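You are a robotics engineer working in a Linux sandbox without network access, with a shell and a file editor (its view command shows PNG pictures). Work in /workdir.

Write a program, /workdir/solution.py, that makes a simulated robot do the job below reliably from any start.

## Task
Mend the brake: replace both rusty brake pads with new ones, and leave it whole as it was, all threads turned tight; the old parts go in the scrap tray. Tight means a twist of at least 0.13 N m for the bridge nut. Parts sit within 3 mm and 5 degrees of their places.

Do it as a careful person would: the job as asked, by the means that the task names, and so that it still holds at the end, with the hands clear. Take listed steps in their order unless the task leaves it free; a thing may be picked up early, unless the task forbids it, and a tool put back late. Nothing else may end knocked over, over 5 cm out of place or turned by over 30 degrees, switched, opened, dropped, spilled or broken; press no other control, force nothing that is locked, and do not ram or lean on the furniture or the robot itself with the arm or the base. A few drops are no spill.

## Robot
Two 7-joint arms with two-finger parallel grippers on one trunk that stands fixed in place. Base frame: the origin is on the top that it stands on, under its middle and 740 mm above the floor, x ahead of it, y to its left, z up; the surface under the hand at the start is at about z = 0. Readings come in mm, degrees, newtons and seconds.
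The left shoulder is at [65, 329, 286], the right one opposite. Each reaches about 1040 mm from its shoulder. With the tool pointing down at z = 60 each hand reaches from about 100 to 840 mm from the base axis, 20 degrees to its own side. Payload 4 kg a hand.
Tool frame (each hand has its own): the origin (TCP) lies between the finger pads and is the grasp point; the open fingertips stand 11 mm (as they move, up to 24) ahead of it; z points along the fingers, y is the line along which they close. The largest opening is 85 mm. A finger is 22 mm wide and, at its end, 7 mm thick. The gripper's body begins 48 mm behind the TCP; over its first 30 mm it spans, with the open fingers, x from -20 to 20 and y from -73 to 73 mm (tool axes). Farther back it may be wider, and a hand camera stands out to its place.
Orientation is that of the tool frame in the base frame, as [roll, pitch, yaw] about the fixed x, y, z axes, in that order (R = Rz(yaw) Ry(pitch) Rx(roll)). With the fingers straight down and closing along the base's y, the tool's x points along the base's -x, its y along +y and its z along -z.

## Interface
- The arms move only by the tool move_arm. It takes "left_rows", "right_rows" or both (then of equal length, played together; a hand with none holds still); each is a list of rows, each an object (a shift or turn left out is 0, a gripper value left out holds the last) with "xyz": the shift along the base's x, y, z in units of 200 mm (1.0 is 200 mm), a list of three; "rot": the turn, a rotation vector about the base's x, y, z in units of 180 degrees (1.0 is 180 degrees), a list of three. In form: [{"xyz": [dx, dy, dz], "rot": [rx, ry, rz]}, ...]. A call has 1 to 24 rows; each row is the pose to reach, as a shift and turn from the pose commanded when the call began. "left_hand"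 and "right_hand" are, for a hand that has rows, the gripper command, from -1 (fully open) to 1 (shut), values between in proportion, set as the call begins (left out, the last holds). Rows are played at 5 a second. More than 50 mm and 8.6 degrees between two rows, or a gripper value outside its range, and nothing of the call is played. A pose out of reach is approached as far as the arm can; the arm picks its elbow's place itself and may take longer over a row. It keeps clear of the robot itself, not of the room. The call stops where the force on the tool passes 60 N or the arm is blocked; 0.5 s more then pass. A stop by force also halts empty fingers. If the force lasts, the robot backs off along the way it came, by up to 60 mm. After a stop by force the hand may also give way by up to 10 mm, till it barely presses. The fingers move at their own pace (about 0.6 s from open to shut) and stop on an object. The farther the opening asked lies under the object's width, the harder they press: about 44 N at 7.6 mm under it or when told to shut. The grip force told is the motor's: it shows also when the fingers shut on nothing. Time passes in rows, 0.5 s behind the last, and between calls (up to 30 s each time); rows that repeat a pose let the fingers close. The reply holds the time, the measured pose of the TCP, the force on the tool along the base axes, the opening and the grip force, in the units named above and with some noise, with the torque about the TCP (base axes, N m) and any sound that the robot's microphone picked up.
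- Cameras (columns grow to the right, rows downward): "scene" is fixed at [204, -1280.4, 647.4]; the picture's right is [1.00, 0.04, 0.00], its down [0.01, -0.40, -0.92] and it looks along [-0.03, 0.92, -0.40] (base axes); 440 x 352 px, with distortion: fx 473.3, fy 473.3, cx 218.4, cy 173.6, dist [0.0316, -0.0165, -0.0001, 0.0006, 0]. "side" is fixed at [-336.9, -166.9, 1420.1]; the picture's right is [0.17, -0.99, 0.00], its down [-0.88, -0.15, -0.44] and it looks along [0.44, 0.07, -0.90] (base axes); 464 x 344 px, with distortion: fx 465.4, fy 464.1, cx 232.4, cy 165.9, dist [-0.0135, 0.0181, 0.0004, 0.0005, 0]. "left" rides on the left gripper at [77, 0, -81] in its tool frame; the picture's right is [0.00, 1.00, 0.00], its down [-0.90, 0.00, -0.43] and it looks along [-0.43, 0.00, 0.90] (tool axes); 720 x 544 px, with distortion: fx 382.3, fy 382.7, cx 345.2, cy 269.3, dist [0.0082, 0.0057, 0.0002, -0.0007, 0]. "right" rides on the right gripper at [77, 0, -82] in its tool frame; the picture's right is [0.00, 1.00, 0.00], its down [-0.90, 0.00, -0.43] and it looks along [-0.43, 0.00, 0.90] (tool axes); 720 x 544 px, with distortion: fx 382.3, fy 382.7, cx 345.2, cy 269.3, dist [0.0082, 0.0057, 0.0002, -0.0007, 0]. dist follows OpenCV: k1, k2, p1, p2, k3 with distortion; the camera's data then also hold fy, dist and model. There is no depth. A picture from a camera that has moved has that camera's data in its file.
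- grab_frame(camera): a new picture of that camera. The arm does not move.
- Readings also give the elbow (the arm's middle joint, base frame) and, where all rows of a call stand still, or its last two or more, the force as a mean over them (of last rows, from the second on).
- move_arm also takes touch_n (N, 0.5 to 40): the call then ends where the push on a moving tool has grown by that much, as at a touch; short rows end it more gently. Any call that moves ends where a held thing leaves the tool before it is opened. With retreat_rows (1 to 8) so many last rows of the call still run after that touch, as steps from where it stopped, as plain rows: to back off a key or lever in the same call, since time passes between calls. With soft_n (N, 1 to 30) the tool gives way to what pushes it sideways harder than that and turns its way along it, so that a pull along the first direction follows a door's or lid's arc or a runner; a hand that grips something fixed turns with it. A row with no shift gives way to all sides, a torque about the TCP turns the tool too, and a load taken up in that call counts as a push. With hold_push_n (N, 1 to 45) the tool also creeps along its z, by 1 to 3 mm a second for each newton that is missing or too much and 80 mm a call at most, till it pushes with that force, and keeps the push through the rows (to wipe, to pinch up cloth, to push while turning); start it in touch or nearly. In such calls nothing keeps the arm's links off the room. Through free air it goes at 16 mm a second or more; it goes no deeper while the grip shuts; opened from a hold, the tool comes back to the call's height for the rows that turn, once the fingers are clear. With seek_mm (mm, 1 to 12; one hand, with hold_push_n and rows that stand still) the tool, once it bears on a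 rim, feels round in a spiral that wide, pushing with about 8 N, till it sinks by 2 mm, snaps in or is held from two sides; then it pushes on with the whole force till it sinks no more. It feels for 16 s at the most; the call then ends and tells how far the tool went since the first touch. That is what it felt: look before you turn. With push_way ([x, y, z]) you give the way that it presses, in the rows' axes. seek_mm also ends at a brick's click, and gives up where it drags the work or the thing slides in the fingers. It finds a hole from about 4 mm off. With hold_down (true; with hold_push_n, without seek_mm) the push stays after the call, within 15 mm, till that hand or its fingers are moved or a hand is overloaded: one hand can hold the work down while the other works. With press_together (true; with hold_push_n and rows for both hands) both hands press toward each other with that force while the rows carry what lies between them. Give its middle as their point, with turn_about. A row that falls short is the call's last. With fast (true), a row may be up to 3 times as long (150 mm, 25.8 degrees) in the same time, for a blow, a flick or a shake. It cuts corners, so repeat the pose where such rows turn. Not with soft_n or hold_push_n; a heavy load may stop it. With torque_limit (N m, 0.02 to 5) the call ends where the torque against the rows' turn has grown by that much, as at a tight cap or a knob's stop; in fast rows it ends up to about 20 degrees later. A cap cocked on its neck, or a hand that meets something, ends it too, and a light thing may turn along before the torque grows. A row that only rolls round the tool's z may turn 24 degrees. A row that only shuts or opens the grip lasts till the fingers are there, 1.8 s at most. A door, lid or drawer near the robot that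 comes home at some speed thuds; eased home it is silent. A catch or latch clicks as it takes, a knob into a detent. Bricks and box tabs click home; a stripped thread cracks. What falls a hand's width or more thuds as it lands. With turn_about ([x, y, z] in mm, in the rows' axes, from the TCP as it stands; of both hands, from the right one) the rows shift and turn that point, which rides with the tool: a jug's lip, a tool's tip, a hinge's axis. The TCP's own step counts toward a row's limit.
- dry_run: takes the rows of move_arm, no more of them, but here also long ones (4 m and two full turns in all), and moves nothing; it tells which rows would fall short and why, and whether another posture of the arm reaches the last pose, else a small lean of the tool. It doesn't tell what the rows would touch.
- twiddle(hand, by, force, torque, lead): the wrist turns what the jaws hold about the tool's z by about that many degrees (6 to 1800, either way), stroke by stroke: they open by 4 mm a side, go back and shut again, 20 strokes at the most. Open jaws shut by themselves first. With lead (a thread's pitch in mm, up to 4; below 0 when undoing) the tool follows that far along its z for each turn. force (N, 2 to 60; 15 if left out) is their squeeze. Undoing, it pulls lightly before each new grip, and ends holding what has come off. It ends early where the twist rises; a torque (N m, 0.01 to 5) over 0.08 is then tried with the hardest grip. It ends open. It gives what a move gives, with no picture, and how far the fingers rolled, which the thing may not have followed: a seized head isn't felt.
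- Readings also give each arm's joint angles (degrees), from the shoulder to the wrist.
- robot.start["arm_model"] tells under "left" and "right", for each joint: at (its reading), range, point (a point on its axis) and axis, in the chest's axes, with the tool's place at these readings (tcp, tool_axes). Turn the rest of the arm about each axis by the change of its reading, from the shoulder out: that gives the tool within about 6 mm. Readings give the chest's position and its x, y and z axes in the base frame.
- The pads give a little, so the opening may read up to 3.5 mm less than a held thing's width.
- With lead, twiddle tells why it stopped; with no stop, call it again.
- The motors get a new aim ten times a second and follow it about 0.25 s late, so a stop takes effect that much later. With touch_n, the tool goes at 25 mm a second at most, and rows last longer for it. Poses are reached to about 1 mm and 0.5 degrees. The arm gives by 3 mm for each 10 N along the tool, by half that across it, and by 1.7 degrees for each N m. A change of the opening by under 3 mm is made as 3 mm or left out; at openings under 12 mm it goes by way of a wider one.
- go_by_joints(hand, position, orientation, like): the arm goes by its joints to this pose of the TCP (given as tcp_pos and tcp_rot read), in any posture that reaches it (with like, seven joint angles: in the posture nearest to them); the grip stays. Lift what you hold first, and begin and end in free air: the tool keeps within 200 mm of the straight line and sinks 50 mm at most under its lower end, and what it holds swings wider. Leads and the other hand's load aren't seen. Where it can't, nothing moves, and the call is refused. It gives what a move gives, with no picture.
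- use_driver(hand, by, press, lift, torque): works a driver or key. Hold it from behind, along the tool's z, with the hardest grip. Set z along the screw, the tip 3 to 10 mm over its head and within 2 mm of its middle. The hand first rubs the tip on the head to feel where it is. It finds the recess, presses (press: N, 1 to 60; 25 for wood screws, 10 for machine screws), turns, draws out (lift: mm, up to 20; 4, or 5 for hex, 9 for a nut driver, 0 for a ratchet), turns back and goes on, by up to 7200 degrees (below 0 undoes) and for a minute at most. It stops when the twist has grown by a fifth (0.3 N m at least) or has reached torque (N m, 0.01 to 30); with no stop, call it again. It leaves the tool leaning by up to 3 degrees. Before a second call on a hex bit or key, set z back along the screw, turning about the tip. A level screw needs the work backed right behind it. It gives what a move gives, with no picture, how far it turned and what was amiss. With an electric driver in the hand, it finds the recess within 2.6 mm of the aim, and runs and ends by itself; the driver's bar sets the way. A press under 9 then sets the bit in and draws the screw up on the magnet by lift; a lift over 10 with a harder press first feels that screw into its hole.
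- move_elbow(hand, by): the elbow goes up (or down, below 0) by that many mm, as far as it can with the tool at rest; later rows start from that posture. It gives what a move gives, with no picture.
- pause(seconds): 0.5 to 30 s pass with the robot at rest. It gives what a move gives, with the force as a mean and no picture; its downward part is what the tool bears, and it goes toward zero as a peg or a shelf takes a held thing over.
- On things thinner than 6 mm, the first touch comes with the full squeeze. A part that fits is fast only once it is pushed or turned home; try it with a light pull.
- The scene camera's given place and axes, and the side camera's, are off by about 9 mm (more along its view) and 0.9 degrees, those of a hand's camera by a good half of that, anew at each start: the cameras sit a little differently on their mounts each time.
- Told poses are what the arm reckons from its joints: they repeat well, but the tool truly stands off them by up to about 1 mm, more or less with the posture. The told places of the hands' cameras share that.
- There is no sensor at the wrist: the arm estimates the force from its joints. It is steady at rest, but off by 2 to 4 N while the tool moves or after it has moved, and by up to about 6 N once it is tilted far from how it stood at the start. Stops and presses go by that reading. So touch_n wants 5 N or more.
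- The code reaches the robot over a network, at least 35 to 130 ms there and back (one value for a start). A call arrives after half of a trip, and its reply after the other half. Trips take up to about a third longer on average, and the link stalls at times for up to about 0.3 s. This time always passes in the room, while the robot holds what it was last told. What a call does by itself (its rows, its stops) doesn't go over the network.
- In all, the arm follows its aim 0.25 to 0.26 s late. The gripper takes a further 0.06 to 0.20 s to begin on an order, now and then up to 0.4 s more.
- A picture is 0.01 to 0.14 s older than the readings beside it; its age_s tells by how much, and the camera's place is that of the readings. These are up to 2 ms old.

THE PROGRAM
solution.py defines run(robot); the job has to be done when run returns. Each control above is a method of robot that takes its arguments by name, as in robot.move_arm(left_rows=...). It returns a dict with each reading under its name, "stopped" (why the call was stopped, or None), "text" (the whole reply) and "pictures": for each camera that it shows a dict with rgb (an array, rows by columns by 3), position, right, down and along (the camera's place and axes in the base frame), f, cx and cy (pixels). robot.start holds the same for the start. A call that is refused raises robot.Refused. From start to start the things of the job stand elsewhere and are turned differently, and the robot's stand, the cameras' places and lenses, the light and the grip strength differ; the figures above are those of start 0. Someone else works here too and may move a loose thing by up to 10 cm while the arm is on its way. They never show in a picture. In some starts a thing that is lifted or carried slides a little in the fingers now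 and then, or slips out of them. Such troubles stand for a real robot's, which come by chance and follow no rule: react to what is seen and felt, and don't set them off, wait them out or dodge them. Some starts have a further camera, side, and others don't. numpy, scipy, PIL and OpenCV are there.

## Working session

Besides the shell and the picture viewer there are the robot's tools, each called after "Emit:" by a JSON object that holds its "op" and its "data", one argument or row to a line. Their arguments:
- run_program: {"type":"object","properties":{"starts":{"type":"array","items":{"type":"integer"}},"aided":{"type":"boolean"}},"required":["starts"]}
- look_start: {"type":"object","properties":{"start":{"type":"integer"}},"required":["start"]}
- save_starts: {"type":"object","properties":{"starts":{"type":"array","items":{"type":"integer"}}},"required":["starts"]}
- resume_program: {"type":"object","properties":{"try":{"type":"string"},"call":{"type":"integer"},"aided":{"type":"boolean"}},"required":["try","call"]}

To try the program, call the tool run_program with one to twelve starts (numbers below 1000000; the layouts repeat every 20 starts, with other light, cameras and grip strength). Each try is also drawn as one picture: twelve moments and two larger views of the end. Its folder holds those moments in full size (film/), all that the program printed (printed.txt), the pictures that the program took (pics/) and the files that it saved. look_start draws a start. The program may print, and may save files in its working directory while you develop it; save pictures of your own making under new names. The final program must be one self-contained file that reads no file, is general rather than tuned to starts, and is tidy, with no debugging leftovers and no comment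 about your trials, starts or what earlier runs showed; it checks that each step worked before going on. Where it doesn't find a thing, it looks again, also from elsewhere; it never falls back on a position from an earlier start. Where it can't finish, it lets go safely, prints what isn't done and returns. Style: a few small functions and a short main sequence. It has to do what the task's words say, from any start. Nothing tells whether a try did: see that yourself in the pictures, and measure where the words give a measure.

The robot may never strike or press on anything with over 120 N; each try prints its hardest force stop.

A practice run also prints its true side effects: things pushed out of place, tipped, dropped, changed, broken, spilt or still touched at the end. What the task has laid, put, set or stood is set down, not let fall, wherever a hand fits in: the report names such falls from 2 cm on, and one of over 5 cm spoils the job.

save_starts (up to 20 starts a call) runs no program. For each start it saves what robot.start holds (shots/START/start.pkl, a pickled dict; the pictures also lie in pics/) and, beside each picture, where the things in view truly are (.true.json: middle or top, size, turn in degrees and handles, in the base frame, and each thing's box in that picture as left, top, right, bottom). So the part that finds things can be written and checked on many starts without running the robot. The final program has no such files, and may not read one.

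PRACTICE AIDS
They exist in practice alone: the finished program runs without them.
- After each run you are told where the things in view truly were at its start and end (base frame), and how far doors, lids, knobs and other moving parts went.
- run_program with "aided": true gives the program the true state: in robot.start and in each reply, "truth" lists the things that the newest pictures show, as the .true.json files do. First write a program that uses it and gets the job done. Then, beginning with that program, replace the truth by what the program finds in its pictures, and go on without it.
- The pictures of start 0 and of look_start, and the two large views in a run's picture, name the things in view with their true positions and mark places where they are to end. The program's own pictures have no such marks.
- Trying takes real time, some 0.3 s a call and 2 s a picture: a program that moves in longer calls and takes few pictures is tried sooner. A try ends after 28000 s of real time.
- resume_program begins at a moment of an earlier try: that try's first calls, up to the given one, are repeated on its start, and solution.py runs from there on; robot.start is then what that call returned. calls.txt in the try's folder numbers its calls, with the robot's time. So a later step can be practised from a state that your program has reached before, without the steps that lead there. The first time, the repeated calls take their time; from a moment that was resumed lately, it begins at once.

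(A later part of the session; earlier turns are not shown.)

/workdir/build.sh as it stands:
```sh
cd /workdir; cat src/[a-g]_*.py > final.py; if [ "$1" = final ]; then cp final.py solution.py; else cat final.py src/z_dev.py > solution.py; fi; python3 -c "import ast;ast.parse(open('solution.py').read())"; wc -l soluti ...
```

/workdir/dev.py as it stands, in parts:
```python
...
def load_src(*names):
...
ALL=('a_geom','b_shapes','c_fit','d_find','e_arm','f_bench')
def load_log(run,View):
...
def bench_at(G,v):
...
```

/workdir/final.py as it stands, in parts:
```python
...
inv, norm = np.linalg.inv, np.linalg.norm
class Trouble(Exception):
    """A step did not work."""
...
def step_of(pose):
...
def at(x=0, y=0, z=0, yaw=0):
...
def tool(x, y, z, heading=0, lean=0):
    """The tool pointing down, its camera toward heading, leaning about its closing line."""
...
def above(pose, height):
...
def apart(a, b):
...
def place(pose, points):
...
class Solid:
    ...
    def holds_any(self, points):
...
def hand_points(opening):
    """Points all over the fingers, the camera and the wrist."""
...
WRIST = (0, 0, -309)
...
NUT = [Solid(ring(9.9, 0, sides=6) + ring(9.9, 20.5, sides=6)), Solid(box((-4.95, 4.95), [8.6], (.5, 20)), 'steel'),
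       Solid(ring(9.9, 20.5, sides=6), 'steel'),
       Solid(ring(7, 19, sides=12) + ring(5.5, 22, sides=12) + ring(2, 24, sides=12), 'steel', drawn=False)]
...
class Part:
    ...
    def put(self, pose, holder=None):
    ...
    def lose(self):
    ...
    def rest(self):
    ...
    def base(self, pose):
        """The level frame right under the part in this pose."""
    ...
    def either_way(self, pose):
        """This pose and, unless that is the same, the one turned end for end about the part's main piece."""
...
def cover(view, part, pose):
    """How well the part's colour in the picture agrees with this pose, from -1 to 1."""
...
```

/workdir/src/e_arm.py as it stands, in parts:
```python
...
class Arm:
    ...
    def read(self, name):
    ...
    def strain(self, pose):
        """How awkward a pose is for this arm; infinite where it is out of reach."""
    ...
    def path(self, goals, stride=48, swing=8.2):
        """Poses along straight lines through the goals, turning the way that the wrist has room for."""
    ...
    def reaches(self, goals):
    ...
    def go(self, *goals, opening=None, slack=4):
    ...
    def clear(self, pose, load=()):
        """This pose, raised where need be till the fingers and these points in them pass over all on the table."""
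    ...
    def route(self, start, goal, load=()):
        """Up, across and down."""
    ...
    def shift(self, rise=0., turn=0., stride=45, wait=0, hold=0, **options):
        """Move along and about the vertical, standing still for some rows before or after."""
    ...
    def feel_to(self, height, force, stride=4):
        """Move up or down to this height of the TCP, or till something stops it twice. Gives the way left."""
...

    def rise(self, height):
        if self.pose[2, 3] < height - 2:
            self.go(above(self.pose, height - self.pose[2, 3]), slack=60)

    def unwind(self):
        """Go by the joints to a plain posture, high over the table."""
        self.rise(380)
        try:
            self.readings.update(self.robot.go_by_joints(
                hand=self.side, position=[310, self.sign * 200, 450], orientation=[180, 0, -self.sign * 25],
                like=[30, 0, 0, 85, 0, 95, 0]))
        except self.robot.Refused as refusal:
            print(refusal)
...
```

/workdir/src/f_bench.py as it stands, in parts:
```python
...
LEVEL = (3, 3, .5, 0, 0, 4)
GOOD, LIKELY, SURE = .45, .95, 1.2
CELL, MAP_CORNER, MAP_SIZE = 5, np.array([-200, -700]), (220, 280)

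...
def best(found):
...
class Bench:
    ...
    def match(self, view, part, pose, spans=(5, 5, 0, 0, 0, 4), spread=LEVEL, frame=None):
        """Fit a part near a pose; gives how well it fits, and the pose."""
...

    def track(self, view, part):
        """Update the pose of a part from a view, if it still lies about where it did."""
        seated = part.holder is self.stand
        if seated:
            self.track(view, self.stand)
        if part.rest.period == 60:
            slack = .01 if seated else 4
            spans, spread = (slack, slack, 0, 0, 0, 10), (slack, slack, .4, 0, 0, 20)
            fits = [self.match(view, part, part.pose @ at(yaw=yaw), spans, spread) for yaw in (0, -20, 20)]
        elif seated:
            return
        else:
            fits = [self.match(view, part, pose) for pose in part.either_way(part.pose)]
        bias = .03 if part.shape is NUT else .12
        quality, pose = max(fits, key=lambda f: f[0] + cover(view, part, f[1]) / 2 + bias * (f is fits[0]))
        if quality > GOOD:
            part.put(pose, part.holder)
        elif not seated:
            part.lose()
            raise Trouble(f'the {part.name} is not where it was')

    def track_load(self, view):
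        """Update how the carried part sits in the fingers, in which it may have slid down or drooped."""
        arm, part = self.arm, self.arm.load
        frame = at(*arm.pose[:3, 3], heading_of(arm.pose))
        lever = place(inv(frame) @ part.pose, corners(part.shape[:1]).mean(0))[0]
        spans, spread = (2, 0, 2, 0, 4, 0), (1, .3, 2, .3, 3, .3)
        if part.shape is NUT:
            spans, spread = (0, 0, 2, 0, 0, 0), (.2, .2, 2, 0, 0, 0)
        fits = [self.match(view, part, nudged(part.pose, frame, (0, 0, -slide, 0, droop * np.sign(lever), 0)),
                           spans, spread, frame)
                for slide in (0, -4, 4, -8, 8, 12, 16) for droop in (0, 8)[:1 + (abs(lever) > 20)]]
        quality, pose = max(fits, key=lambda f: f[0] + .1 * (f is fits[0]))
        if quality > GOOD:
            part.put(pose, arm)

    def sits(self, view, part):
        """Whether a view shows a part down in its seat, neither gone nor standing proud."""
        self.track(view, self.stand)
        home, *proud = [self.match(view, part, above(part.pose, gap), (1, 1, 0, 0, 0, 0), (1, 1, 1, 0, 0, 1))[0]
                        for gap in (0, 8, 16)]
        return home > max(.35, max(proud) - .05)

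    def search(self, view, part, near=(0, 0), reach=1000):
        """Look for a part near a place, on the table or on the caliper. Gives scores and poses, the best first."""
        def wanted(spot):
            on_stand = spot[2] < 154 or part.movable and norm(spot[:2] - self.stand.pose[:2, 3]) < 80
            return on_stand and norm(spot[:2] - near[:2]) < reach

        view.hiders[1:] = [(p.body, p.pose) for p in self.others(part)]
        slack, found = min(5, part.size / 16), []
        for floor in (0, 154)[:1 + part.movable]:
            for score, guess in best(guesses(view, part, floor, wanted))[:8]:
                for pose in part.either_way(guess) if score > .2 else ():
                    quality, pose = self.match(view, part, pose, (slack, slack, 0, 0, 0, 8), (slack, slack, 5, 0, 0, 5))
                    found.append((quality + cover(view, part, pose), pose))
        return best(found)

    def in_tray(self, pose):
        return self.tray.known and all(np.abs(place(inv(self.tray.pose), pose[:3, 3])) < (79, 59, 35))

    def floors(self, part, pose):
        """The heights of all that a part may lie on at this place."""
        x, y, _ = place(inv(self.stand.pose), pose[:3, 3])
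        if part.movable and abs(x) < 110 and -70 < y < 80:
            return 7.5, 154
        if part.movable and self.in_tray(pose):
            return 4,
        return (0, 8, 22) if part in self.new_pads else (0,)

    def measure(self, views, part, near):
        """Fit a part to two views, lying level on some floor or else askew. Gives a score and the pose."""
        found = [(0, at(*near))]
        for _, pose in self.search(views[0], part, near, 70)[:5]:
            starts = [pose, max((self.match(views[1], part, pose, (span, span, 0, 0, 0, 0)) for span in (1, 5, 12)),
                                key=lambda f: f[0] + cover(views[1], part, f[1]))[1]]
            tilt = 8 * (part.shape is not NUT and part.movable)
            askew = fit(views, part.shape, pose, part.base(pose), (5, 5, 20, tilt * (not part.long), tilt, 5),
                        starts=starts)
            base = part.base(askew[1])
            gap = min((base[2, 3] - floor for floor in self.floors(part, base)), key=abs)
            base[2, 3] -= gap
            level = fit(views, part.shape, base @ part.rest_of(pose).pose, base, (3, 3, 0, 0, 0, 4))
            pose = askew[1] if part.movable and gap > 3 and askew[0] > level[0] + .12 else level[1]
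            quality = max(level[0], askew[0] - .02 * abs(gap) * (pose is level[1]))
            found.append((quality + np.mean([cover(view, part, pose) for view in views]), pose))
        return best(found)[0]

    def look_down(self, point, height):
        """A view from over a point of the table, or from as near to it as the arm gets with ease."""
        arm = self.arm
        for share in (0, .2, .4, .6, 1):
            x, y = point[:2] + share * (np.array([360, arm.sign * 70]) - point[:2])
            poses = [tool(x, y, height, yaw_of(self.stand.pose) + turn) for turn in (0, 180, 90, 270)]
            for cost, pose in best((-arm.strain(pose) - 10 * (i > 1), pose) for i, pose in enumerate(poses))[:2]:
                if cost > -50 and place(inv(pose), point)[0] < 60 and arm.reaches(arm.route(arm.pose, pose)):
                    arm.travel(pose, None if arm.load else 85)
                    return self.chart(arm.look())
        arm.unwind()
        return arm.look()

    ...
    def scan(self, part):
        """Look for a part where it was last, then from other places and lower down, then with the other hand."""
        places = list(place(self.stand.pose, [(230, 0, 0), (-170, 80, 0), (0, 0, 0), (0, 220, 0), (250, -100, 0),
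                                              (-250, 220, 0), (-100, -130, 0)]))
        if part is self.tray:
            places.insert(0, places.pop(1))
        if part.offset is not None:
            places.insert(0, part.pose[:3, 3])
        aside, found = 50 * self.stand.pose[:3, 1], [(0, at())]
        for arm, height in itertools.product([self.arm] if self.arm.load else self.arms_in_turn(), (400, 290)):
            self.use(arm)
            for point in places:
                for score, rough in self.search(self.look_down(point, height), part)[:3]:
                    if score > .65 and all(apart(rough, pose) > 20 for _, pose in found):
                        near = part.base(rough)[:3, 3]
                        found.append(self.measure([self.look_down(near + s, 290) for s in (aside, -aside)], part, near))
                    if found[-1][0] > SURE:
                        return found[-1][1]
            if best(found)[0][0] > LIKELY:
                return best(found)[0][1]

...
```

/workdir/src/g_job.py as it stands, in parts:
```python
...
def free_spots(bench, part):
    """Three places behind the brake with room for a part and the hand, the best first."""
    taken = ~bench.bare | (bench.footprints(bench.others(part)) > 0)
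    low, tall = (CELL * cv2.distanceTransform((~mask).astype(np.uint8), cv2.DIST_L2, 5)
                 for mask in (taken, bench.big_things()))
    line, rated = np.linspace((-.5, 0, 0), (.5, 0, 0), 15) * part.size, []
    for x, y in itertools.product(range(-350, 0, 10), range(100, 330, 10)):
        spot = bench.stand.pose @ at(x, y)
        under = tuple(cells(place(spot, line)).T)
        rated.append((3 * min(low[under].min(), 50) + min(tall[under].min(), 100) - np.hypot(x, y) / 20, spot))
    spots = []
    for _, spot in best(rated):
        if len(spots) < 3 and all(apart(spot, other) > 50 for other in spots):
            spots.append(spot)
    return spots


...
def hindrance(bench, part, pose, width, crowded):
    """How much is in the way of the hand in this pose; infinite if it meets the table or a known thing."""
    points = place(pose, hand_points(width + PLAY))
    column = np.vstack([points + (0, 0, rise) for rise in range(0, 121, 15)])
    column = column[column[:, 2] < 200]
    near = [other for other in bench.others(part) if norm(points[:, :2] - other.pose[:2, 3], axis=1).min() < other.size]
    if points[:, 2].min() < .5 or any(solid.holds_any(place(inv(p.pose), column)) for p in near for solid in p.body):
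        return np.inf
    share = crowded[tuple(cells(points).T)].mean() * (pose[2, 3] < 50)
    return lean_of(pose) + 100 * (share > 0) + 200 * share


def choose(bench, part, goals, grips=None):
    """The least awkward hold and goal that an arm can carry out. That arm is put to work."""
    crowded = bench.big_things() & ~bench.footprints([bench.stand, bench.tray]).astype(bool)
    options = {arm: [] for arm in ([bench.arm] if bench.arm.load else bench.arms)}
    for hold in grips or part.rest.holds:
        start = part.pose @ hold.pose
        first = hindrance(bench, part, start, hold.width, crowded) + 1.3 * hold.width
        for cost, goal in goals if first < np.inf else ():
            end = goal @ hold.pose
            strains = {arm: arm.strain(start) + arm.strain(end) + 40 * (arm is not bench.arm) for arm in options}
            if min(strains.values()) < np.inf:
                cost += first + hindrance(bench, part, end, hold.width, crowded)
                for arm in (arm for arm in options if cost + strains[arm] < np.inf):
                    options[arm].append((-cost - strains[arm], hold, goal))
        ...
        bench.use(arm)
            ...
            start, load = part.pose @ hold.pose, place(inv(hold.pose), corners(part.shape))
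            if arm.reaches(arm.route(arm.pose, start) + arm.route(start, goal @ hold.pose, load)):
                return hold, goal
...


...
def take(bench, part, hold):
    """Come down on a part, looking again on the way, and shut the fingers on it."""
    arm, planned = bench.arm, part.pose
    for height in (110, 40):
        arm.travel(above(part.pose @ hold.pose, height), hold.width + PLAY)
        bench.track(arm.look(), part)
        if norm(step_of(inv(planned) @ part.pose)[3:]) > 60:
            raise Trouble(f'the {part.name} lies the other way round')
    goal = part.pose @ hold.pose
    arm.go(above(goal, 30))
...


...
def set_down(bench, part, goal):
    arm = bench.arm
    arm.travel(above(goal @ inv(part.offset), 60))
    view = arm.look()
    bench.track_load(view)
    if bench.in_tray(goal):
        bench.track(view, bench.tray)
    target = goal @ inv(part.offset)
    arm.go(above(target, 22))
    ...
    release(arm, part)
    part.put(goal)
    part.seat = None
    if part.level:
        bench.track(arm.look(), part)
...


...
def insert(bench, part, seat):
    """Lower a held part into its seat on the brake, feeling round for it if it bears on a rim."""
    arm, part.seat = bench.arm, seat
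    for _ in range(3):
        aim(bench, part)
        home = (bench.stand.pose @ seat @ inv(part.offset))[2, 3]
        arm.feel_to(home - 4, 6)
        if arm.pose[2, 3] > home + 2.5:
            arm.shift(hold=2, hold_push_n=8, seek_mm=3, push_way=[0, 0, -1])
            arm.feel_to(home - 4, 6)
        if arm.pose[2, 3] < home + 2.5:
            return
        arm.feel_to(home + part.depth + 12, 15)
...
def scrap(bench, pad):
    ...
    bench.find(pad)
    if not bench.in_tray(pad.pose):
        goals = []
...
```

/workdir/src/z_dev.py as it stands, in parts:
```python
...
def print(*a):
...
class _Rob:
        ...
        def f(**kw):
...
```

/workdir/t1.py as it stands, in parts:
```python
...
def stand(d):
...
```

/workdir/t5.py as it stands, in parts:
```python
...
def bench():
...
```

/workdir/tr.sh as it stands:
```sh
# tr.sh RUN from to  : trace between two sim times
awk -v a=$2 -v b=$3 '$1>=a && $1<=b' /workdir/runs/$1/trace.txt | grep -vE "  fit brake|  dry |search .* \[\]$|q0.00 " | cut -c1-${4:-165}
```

View /workdir/v/o.png

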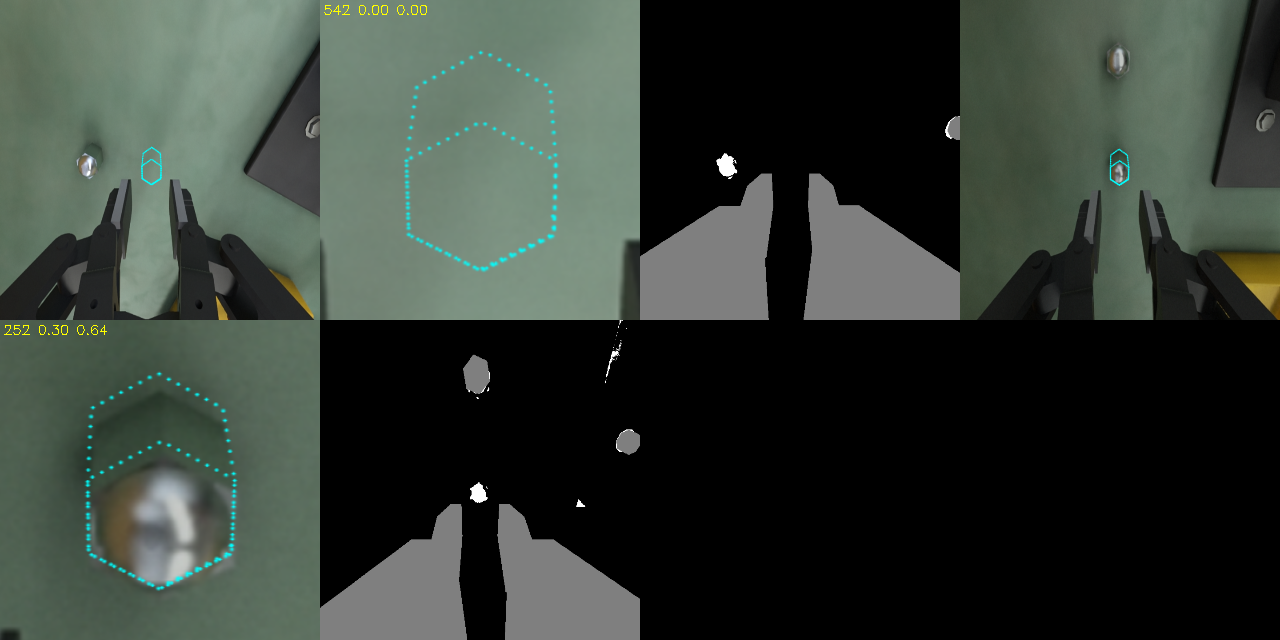

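```bash
cd /workdir && python3 ev.py 016_start19 463 471 | cut -c1-200; python3 ev.py 016_start19 476 481 | cut -c1-200;  python3 ev.py 016_start19 528 533 | cut -c1-200; sh tr.sh 016_start13 900 916; grep -h "fit bridge nut" runs/016_start13/trace.txt | head
```

```text
463 666 move l 1x [ -0.4   0.4 -17. ] [ 0.5  0.4 -0.1]  -> [ 300.9 -114.8  224.8] yaw -44.7 F [-0.3 -0.1 -1.6] Tz 0.16 w 5.3 
464 grab_frame {'camera': 'left'}
465 668 move l 1x [-0.6  0.5 -2.7] [-0.2 -0.2  0.3]  -> [ 300.9 -114.7  222.1] yaw -44.3 F [ 0.5 -0.9 -0.2] Tz 0.2 w 5.3 
466 668 move l 1x [-0.6  0.4 -0. ] [ 0.1 -0.  -0.1]  -> [ 300.6 -113.7  221.9] yaw -44.3 F [ 0.6 -0.7 -0.3] Tz 0.15 w 5.3 
467 672 move l 13x [  0.    0.  -49.8] [0. 0. 0.] {'touch_n': 6} -> [ 300.7 -113.8  180. ] yaw -44.3 F [-0.9 -0.3  1.2] Tz 0.04 w 4.8 stopped in row 13 (left hand): the force
468 673 move l 2x [ 0.   0.  -7.9] [0. 0. 0.] {'touch_n': 6} -> [ 300.6 -113.7  180. ] yaw -44.3 F [-0.4  0.   1.7] Tz 0.0 w 4.8 stopped in row 2 (left hand): the force 
469 683 move l 3x [0. 0. 0.] [0. 0. 0.] {'hold_push_n': 8, 'seek_mm': 3, 'push_way': [0, 0, -1]} -> [ 297.7 -111.5  179.9] yaw -44.2 F [1.2 0.6 1.4] Tz -0.16 w 4.8 stopped in row 3 (left hand): it san
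470 684 move l 2x [ 0.   0.  -7.8] [0. 0. 0.] {'touch_n': 6} -> [ 297.4 -111.8  179.9] yaw -44.3 F [ 1.2 -0.3  0.7] Tz -0.17 w 4.8 stopped in row 2 (left hand): the force 
471 688 move l 13x [ 0.   0.  51.2] [0. 0. 0.] {'touch_n': 15} -> [ 297.5 -111.8  231.8] yaw -44.2 F [ 0.3 -0.4 -1.4] Tz -0.15 w 4.8 
476 691 move l 1x [ 0.2 -0.  -2.3] [ 0.1  0.2 -0. ]  -> [ 297.6 -114.3  221.3] yaw -44.4 F [ 0.2 -0.5 -0.8] Tz 0.03 w 4.8 
477 692 move l 1x [0.  0.4 1.1] [ 0.1  0.2 -0. ]  -> [ 298.9 -113.5  223.1] yaw -44.4 F [ 0.3 -0.4 -0.9] Tz -0.12 w 4.8 
478 695 move l 13x [  0.    0.  -50.7] [0. 0. 0.] {'touch_n': 6} -> [ 298.  -113.1  180. ] yaw -44.4 F [-0.1 -0.6  0.8] Tz 0.16 w 4.8 stopped in row 13 (left hand): the force
479 696 move l 2x [ 0.   0.  -7.6] [0. 0. 0.] {'touch_n': 6} -> [ 298. -113.  180.] yaw -44.3 F [ 0.4 -0.6  1. ] Tz 0.16 w 4.8 stopped in row 2 (left hand): the force 
480 713 move l 3x [0. 0. 0.] [0. 0. 0.] {'hold_push_n': 8, 'seek_mm': 3, 'push_way': [0, 0, -1]} -> [ 296.2 -112.1  180.2] yaw -45.0 F [ 1.9 -6.8  6.5] Tz 0.01 w 5.3 
481 714 move l 2x [ 0.   0.  -7.8] [0. 0. 0.] {'touch_n': 6} -> [ 296.2 -112.1  180.2] yaw -45.0 F [ 0.  -0.3  1.5] Tz -0.07 w 5.3 stopped in row 2 (left hand): the force 
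528 783 move l 1x [ 1.1 -1.2 -2.9] [0.5 0.7 0.2]  -> [ 303.8 -117.9  227.9] yaw -44.3 F [ 2.  -0.9 -1.9] Tz 0.05 w 4.8 
529 784 move l 1x [-0.5 -0.2  0.3] [ 0.  -0.2 -0.1]  -> [ 302.3 -118.8  228.2] yaw -44.3 F [ 1.3 -0.5 -2.5] Tz 0.0 w 4.8 
530 785 move l 13x [  0.   0. -50.] [0. 0. 0.] {'touch_n': 6} -> [ 303.  -119.7  225.3] yaw -44.3 F [ 1.5 -0.8  0. ] Tz 0.16 w 4.8 stopped in row 3 (left hand): the force 
531 786 move l 12x [  0.    0.  -47.1] [0. 0. 0.] {'touch_n': 6} -> [ 302.6 -118.6  224.2] yaw -44.3 F [ 1.3 -0.6  0.4] Tz 0.13 w 4.8 stopped in row 3 (left hand): the force 
532 790 move l 12x [  0.   0. -46.] [0. 0. 0.] {'touch_n': 6} -> [ 302.8 -117.8  182.3] yaw -44.4 F [ 2.1 -0.1  0. ] Tz 0.17 w 4.8 stopped in row 12 (left hand): the force
533 791 move l 2x [ 0.   0.  -4.1] [0. 0. 0.] {'touch_n': 6} -> [ 302.9 -117.8  182.3] yaw -44.4 F [ 1.9 -0.3  0. ] Tz 0.17 w 4.8 stopped in row 2 (left hand): the force 
900 #532   tighten True 0.34 195.8
902 #534 ===== mount_nut bridge nut cpu 57
910 #538 choose left bridge nut w17 rest0>0 lean 0>0 twist -11 -10 [-140  170    0] [ 47   0 176] cpu 58
912 #540   fit bridge nut z138 q0.56 err [ 0.4  0.7 -0.1] -7.0
914 #542 ** the bridge nut is not where it was
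87 #55   fit bridge nut z305 q0.49 err [-0.1 -0.   0.1] -1.4
89 #57   fit bridge nut z236 q0.65 err [-0.3  0.1  0.1] -0.4
202 #103   fit bridge nut z77 q0.68 err [-0.2  0.5 -0.1] -0.8
215 #110   fit bridge nut z306 q0.41 err [-0.2 -0.  -0. ] -30.0
217 #112   fit bridge nut z236 q0.48 err [-0.1 -0.  -0.1] 7.2
337 #158   fit bridge nut z77 q0.63 err [-0.2  0.5 -0.1] -0.1
780 #478   fit bridge nut z137 q0.63 err [ 0.7  0.6 -0.1] -5.8
782 #480   fit bridge nut z68 q0.46 err [ 1.   1.  -0.1] -9.7
912 #540   fit bridge nut z138 q0.56 err [ 0.4  0.7 -0.1] -7.0
914 #542   fit bridge nut z67 q0.00 err [-71.6 -24.3  -0.1] -2.0
```

```bash
cd /workdir && sh tr.sh 016_start19 0 90 170 | head -20; grep -h "^[0-9]* #[0-9]* measure" runs/01[56]*/trace.txt | grep "new pad\|tray" | cut -d' ' -f3- | head -40
```

```text
0 #0 ===== use  cpu 0
25 #7   search brake at  [(1.03, '[-2.3 -5.4 -2. ] 0.2'), (1.03, '[-2.3 -5.4 -1.9] 0.2')]
35 #15 calibrated left [ 78.66  -4.6  -84.22 -19.74 -20.03  88.47] err [-0.5 -0.4  0. ] 0.1
35 #15 ===== find new pad cpu 1
43 #20   search new pad at [-94 154 400] [(1.39, '[ 0.8 -8.  -7.1] 2.0'), (1.36, '[ 0.8 -8.8 -7.7] 0.7')]
46 #26 measure new pad 1.39 [196 -12   0] err [ 1.2 -7.7 -8. ] 0.8
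46 #26 ===== find new pad cpu 3
56 #31   search new pad at [-94 154 400] [(1.34, '[ 1.  -9.8 -8.9] 2.4'), (0.95, '[ -0.9 -18.5  -9. ] -177.9')]
59 #37 measure new pad 1.56 [227 -63   0] err [  1.2 -11.9  -8. ] -0.5
59 #37 ===== find scrap tray cpu 5
68 #42   search scrap tray at [-170   81  400] [(1.88, '[ 3.  -2.2  3.4] -0.0')]
73 #48 measure scrap tray 1.92 [-270   10    0] err [-0.   0.  -0.5] 0.1
73 #48 ===== remove_nut bridge nut cpu 5
83 #55   fit bridge nut z306 q0.55 err [-0.4  0.3  0.1] -5.4
84 #57   fit bridge nut z236 q0.74 err [-0.   0.5 -0.2] -0.2
90 #61   took bridge nut 16.8 [ 2.3 -3.6 -0.4]
measure new pad 1.33 [204 -57   8] err [-0.5  0.3  0. ] -0.2
measure new pad 1.38 [183  -5   8] err [-0.5 -0.4  0. ] -0.3
measure scrap tray 1.69 [-270   10    0] err [ 0.5 -0.4 -0.5] -0.1
measure new pad 1.32 [192  70   8] err [ 0.7  0.3 -0. ] -0.4
measure new pad 1.23 [206 124   8] err [-0.5  0.2  0. ] -1.0
measure scrap tray 1.78 [-269   10    0] err [-0.6 -0.4 -0.5] 0.2
measure new pad 0.18 [-131 -296    0] err [-325.5  354.8   -8. ] 91.0
measure new pad 1.50 [243  82   8] err [-1.5 -0.4  0. ] 0.5
measure new pad 1.43 [223  30   8] err [-1.2 -0.7  0. ] -0.3
measure scrap tray 1.72 [-270    8    0] err [-0.4 -0.  -0.5] -0.3
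measure new pad 1.24 [206 124   8] err [-0.2  0.5 -0. ] -0.7
measure new pad 1.38 [191  70   8] err [0.5 0.7 0. ] -0.6
measure scrap tray 1.77 [-269   10    0] err [-0.8  0.  -0.5] 0.2
measure new pad 1.40 [242  83   8] err [-0.7  0.6  0. ] -0.3
measure new pad 1.45 [222  30   8] err [-1.1 -0.4  0. ] -0.3
measure scrap tray 1.77 [-270    9    0] err [ 0.   0.2 -0.5] -0.3
measure new pad 1.51 [234 -45   8] err [-1.5  0.6 -0. ] 0.1
measure new pad 1.40 [231  12   8] err [-1.4  0.6  0. ] -0.3
measure scrap tray 1.76 [-270    9    0] err [-0.1  0.2 -0.5] -0.3
measure new pad 1.44 [261 116   8] err [-1.  -0.1 -0. ] -0.3
measure new pad 1.26 [246  63   8] err [0.8 1.4 0. ] -0.6
measure scrap tray 1.56 [-270    9    0] err [-0.1  0.2 -0.5] -0.3
measure new pad 1.36 [283  97   8] err [-0.2 -0.4  0. ] -0.9
measure new pad 1.36 [282  40   8] err [-0.7 -1.1 -0. ] -1.2
measure scrap tray 1.63 [-270    9    0] err [ 0.5 -0.4 -0.5] -0.2
measure new pad 1.39 [196 -12   0] err [ 1.2 -7.7 -8. ] 0.8
measure new pad 1.56 [227 -63   0] err [  1.2 -11.9  -8. ] -0.5
measure scrap tray 1.92 [-270   10    0] err [-0.   0.  -0.5] 0.1
measure new pad 1.51 [221 -54   8] err [ 0.7 -0.1  0. ] -0.8
measure new pad 1.50 [ 176 -151    8] err [-0.5 -0.2  0. ] 0.2
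measure new pad 1.64 [170 -96   8] err [-0.8  0.   0. ] 0.3
measure scrap tray 1.64 [-270   10    0] err [ 0.1  0.1 -0.5] -0.1
measure new pad 1.38 [-231  161    7] err [-0.7  0.2  0. ] rest1 TILT 90
```

```bash
cd /workdir && python3 - <<'E'
import re
def sub(f,a,b):
    s=open(f).read(); assert s.count(a)==1,(f,a,s.count(a)); open(f,'w').write(s.replace(a,b))
F='src/f_bench.py'
sub(F,'''GOOD, LIKELY, SURE = .45, .95, 1.2
''','''GOOD, LIKELY, SURE = .45, .85, 1.2
WALL = 415
''')
s=open(F).read()
a=s.index('    def track(self, view, part):'); b=s.index('    def track_load')
s=s[:a]+'''    def track(self, view, part):
        """Update the pose of a part from a view. It is a trouble if it no longer lies about as it did."""
        if part.holder:
            self.track(view, part.holder)
        seated, before = part.holder is self.stand, part.pose
        if part.rest.period == 60:
            slack = .01 if seated else 4
            spans, spread = (slack, slack, 0, 0, 0, 10), (slack, slack, .4, 0, 0, 20)
            fits = [self.match(view, part, before @ at(yaw=yaw), spans, spread) for yaw in (0, -20, 20)]
        elif seated:
            return
        else:
            fits = [self.match(view, part, pose) for pose in part.either_way(before)]
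        bias = .03 if part.shape is NUT else .12
        quality, pose = max(fits, key=lambda f: f[0] + cover(view, part, f[1]) / 2 + bias * (f is fits[0]))
        score = quality + cover(view, part, pose)
        if score < SURE and not seated:
            for rival, other in self.search(view, part, before[:3, 3], 150, part.base(before)[2, 3:], 0)[:1]:
                if rival > max(LIKELY, score + .2):
                    score, pose = rival, other
        if quality > GOOD or score > LIKELY:
            part.put(pose, part.holder)
        elif not seated:
            part.lose()
        if not part.known or apart(before, part.pose) > 15 or norm(step_of(inv(before) @ part.pose)[3:]) > 60:
            raise Trouble(f'the {part.name} does not lie as it did')

'''+s[b:]
open(F,'w').write(s)
sub(F,"max(proud) - .05)","max(proud) - .15)")
sub(F,'''    def search(self, view, part, near=(0, 0), reach=1000):
        """Look for a part near a place, on the table or on the caliper. Gives scores and poses, the best first."""
        def wanted(spot):
            on_stand = spot[2] < 154 or part.movable and norm(spot[:2] - self.stand.pose[:2, 3]) < 80
''','''    def search(self, view, part, near=(0, 0), reach=1000, floors=(0, 154), play=5):
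        """Look for a part near a place, within some play of these floors. Gives scores and poses, the best first."""
        def wanted(spot):
            on_stand = spot[2] < 154 or norm(spot[:2] - self.stand.pose[:2, 3]) < 80
''')
sub(F,'''        for floor in (0, 154)[:1 + part.movable]:
''','''        for floor in floors[:1 + part.movable]:
''')
sub(F,'''                    quality, pose = self.match(view, part, pose, (slack, slack, 0, 0, 0, 8), (slack, slack, 5, 0, 0, 5))
''','''                    quality, pose = self.match(view, part, pose, (*slack, 0, 0, 0, 8), (*slack, play, 0, 0, 5))
''')
sub(F,"slack, found = min(5, part.size / 16), []","slack, found = [min(5, part.size / 16)] * 2, []")
sub(F,'''    def in_tray(self, pose):
        return self.tray.known and all(np.abs(place(inv(self.tray.pose), pose[:3, 3])) < (79, 59, 35))
''','''    def in_tray(self, part, pose):
        return self.tray.known and all(np.abs(place(inv(self.tray.pose), part.base(pose)[:3, 3])) < (79, 59, 30))
''')
sub(F,'''        x, y, _ = place(inv(self.stand.pose), pose[:3, 3])
''','''        x, y, _ = place(inv(self.stand.pose), part.base(pose)[:3, 3])
''')
sub(F,"self.in_tray(pose):","self.in_tray(part, pose):")
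sub(F,"self.floors(part, base)","self.floors(part, askew[1])")
sub(F,'''    def look_down(self, point, height):
''','''    def meets_wall(self, pose):
        return place(inv(self.stand.pose) @ pose, hand_points(85))[:, 1].max() > WALL

    def can_go(self, goals):
        return not any(map(self.meets_wall, self.arm.path(goals))) and self.arm.reaches(goals)

    def look_down(self, point, height, aside=0):
''')
sub(F,'''            x, y = point[:2] + share * (np.array([360, arm.sign * 70]) - point[:2])
''','''            x, y = point[:2] + share * ((330, arm.sign * 70) - point[:2]) + aside * self.stand.pose[:2, 1]
''')
sub(F,'''            for cost, pose in best((-arm.strain(pose) - 10 * (i > 1), pose) for i, pose in enumerate(poses))[:2]:
                if cost > -50 and place(inv(pose), point)[0] < 60 and arm.reaches(arm.route(arm.pose, pose)):
''','''            for cost, pose in best((-arm.strain(pose) - 10 * (i > 1), pose) for i, pose in enumerate(poses)):
                if cost > -50 and place(inv(pose), point)[0] < 60 and self.can_go(arm.route(arm.pose, pose)):
''')
sub(F,'''        aside, found = 50 * self.stand.pose[:3, 1], [(0, at())]
''','''        found = [(0, at())]
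''')
sub(F,"[self.look_down(near + s, 290) for s in (aside, -aside)]","[self.look_down(near, 290, side) for side in (50, -50)]")
sub(F,"if found[-1][0] > SURE:","if found[-1][0] > SURE - .25 * (part.shape is NUT):")
E='src/e_arm.py'
sub(E,'''    def rise(self, height):
        if self.pose[2, 3] < height - 2:
            self.go(above(self.pose, height - self.pose[2, 3]), slack=60)

    def unwind(self):
        """Go by the joints to a plain posture, high over the table."""
        self.rise(380)
''','''    def rise(self, height):
        """Go up to this height, drawing the hand in where it would be out of reach there."""
        if self.pose[2, 3] < height - 2:
            goal = above(self.pose, height - self.pose[2, 3])
            wrist = place(goal, WRIST) - self.shoulder
            share = np.sqrt(700 ** 2 - wrist[2] ** 2) / norm(wrist[:2])
            self.go(at(*wrist[:2] * min(0, share - 1)) @ goal, slack=200)

    def unwind(self):
        """Go by the joints to a plain posture, high over the table."""
        self.rise(380)
''')
J='src/g_job.py'
sub(J,"range(100, 330, 10)","range(100, 310, 10)")
sub(J,'''    if points[:, 2].min() < .5 or any(solid.holds_any(place(inv(p.pose), column)) for p in near for solid in p.body):
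        return np.inf
''','''    if (points[:, 2].min() < .5 or bench.meets_wall(pose)
            or any(solid.holds_any(place(inv(p.pose), column)) for p in near for solid in p.body)):
        return np.inf
''')
sub(J,'if it meets the table or a known thing','if it meets the table, the wall or a known thing')
sub(J,'''            strains = {arm: arm.strain(start) + arm.strain(end) + 40 * (arm is not bench.arm) for arm in options}
''','''            poses = (start, end, bench.arm.clear(start), bench.arm.clear(end))
            strains = {arm: sum(map(arm.strain, poses)) + 40 * (arm not in (bench.arm, bench.arms[0]))
                       for arm in options}
''')
sub(J,"if arm.reaches(arm.route(arm.pose, start)","if bench.can_go(arm.route(arm.pose, start)")
sub(J,'''    arm, planned = bench.arm, part.pose
''','''    arm = bench.arm
''')
sub(J,'''        if norm(step_of(inv(planned) @ part.pose)[3:]) > 60:
            raise Trouble(f'the {part.name} lies the other way round')
''','')
sub(J,'''    if bench.in_tray(goal):
        bench.track(view, bench.tray)
''','''    holder = bench.tray if bench.in_tray(part, goal) else None
    if holder:
        bench.track(view, holder)
''')
sub(J,'''    part.put(goal)
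    part.seat = None
''','''    part.put(goal, holder)
    part.seat = None
''')
sub(J,'''        arm.feel_to(home - 4, 6)
        if arm.pose[2, 3] > home + 2.5:
            arm.shift(hold=2, hold_push_n=8, seek_mm=3, push_way=[0, 0, -1])
            arm.feel_to(home - 4, 6)
        if arm.pose[2, 3] < home + 2.5:
''','''        arm.feel_to(home - play - 2, 6)
        if arm.pose[2, 3] > home + play:
            arm.shift(hold=2, hold_push_n=8, seek_mm=3, push_way=[0, 0, -1])
            arm.feel_to(home - play - 2, 6)
        if arm.pose[2, 3] < home + play:
''')
sub(J,'''    arm, part.seat = bench.arm, seat
''','''    arm, play, part.seat = bench.arm, np.clip(part.depth / 7, 2.5, 6), seat
''')
s=open(J).read(); s=s.replace("bench.in_tray(pad.pose)","bench.in_tray(pad, pad.pose)"); open(J,'w').write(s)
E
cat > t18.py <<'E'
from dev import *
import time,collections
G=load_src(*ALL); stats=collections.defaultdict(list)
for run in sys.argv[1:]:
    L,V=load_log(run,G['View'])
    for line in open(f'runs/{run}/trace.txt'):
        if '  fit ' not in line: continue
        n=int(line.split()[1][1:]); name=line.split('  fit ')[1].split(' z')[0]
        v=V[n]; b=bench_at(G,v); ps=[p for p in b.parts if p.name==name and p.known]
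        part=min(ps,key=lambda p:G['apart'](p.pose,v.tool))
        if part.holder is b.stand: continue
        calls=[]; S=b.search
        def search(*a): r=S(*a); calls.append(round(r[0][0],2) if r else None); return r
        b.search=search; before=part.pose; t=time.process_time(); res=''
        try: b.track(v,part)
        except G['Trouble'] as e: res=str(e)
        q,p=b.match(v,part,part.pose,(.1,.1,0,0,0,0)); c=G['cover'](v,part,part.pose)
        stats[name].append((q,c,len(calls),time.process_time()-t))
        if res or q+c<.9 and name!='brake': print(run,n,name,f'z{v.tool[2,3]:.0f} q{q:.2f} c{c:.2f}',calls,res,part.known,G['step_of'](np.linalg.inv(before)@part.pose).round(1))
for k,s in stats.items(): s=np.array(s); print(k,len(s),'q',np.percentile(s[:,0],[0,10,50]),'cover',np.percentile(s[:,1],[0,10,50]),'searches',s[:,2].sum(),'cpu',s[:,3].sum().round(1))
E
python3 t18.py 016_start13 016_start19 016_start6 016_start12 016_start15 016_start16 016_start17 015_start0
```

```text
016_start13 206 clip z76 q0.87 c0.00 [np.float64(0.43)]  True [ 1.3  0.3 -0.   0.   0.  -0.1]
016_start13 359 scrap tray z135 q0.64 c0.06 [np.float64(0.7)]  True [ 0.9 -0.  -0.2  0.   0.   0. ]
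016_start13 429 clip z65 q0.87 c0.00 [np.float64(0.39)]  True [-0.7 -0.4 -0.   0.   0.  -0. ]
016_start13 542 bridge nut z67 q0.49 c0.80 [np.float64(1.27)] the bridge nut does not lie as it did True [ 47.2 -32.4   0.    0.    0.  -54.6]
016_start13 841 bridge nut z138 q0.62 c0.86 [np.float64(1.41)] the bridge nut does not lie as it did True [  0.2  -8.6  14.7 -32.  108.6 108.6]
016_start19 401 clip z76 q0.88 c0.00 [np.float64(0.45)]  True [-0.8  0.4 -0.1  0.   0.  -0.4]
016_start19 599 clip z65 q0.88 c0.00 [None]  True [-0.1 -0.1 -0.   0.   0.   0. ]
016_start6 202 clip z76 q0.88 c0.01 [np.float64(0.45)]  True [ 0.5  0.4 -0.1  0.   0.   0.6]
016_start6 261 rusty pad z129 q0.64 c0.15 [np.float64(0.95)]  True [-0.8 -0.5  0.   0.   0.  -0.3]
016_start6 351 new pad z121 q0.82 c0.92 [np.float64(1.74)] the new pad does not lie as it did True [ 1.  20.8  7.  90.   0.1  0.1]
016_start6 422 clip z65 q0.85 c0.01 [np.float64(0.41)]  True [-0.3  0.4 -0.   0.   0.   0. ]
016_start12 204 clip z76 q0.88 c0.01 [None]  True [ 1.7 -0.9 -0.1  0.   0.   0.2]
016_start12 263 rusty pad z127 q0.66 c0.31 [np.float64(0.97)] the rusty pad does not lie as it did True [ -0.6  -9.7   0.    0.    0.  179.5]
016_start12 321 clip z65 q0.89 c0.00 [None]  True [-0.5 -0.  -0.   0.   0.   0.1]
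016_start15 203 clip z76 q0.89 c0.00 [None]  True [ 0.7 -0.7 -0.1  0.   0.   0. ]
016_start15 247 rusty pad z128 q0.64 c0.13 [np.float64(0.94)]  True [-0.6 -0.9  0.1  0.   0.   0.2]
016_start15 332 clip z65 q0.88 c0.01 [np.float64(0.4)]  True [-0.5 -0.1 -0.   0.   0.   0. ]
016_start16 308 clip z65 q0.88 c0.00 [np.float64(0.23)]  True [-0.1 -0.2 -0.   0.   0.   0. ]
016_start17 251 rusty pad z134 q0.64 c0.13 [np.float64(0.89)]  True [ 0.1  0.5 -0.   0.   0.  -0.3]
016_start17 342 clip z66 q0.86 c0.02 [np.float64(0.36)]  True [-0.1 -0.6 -0.   0.   0.  -0. ]
015_start0 201 clip z75 q0.89 c0.00 [np.float64(0.38)]  True [ 0.4 -1.1 -0.1  0.   0.   0. ]
brake 224 q [0.54 0.68 0.77] cover [0.27 0.39 0.56] searches 52.0 cpu 125.3
bridge nut 43 q [0.29 0.55 0.7 ] cover [0.61 0.68 0.85] searches 5.0 cpu 9.3
bridge 20 q [0.6  0.62 0.67] cover [0.55 0.86 0.9 ] searches 1.0 cpu 5.2
clip 22 q [0.85 0.87 0.89] cover [0. 0. 0.] searches 22.0 cpu 16.2
rusty pad 23 q [0.63 0.64 0.79] cover [0.13 0.18 0.68] searches 4.0 cpu 6.3
scrap tray 17 q [0.46 0.67 0.73] cover [0.06 0.3  0.59] searches 6.0 cpu 3.7
new pad 38 q [0.59 0.63 0.78] cover [0.41 0.78 0.87] searches 3.0 cpu 7.7
```

```bash
cd /workdir && sed -i 's/if score < SURE and not seated:/if quality < .6 and score < SURE and not seated:/' src/f_bench.py && python3 t18.py 016_start13 016_start19 016_start12 | grep -v "clip z"; sed -i 's/^_DROP = .*/_DROP = .3/' src/z_dev.py; sh build.sh; awk 'length>120' src/[a-g]*
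```

```text
016_start13 359 scrap tray z135 q0.64 c0.06 []  True [ 0.9 -0.  -0.2  0.   0.   0. ]
016_start13 542 bridge nut z67 q0.49 c0.80 [np.float64(1.27)] the bridge nut does not lie as it did True [ 47.2 -32.4   0.    0.    0.  -54.6]
016_start13 841 bridge nut z138 q0.62 c0.86 [np.float64(1.41)] the bridge nut does not lie as it did True [  0.2  -8.6  14.7 -32.  108.6 108.6]
016_start12 263 rusty pad z127 q0.66 c0.31 [] the rusty pad does not lie as it did True [ -0.6  -9.7   0.    0.    0.  179.5]
brake 84 q [0.54 0.69 0.77] cover [0.27 0.39 0.59] searches 2.0 cpu 28.7
bridge nut 17 q [0.29 0.4  0.65] cover [0.61 0.63 0.81] searches 5.0 cpu 4.6
bridge 7 q [0.65 0.65 0.67] cover [0.86 0.87 0.9 ] searches 0.0 cpu 1.7
clip 9 q [0.87 0.87 0.88] cover [0. 0. 0.] searches 0.0 cpu 2.3
rusty pad 13 q [0.66 0.69 0.79] cover [0.31 0.58 0.66] searches 0.0 cpu 2.3
scrap tray 7 q [0.64 0.67 0.72] cover [0.06 0.23 0.4 ] searches 0.0 cpu 1.2
new pad 16 q [0.6  0.63 0.74] cover [0.7  0.8  0.87] searches 1.0 cpu 3.0
1397 solution.py
```

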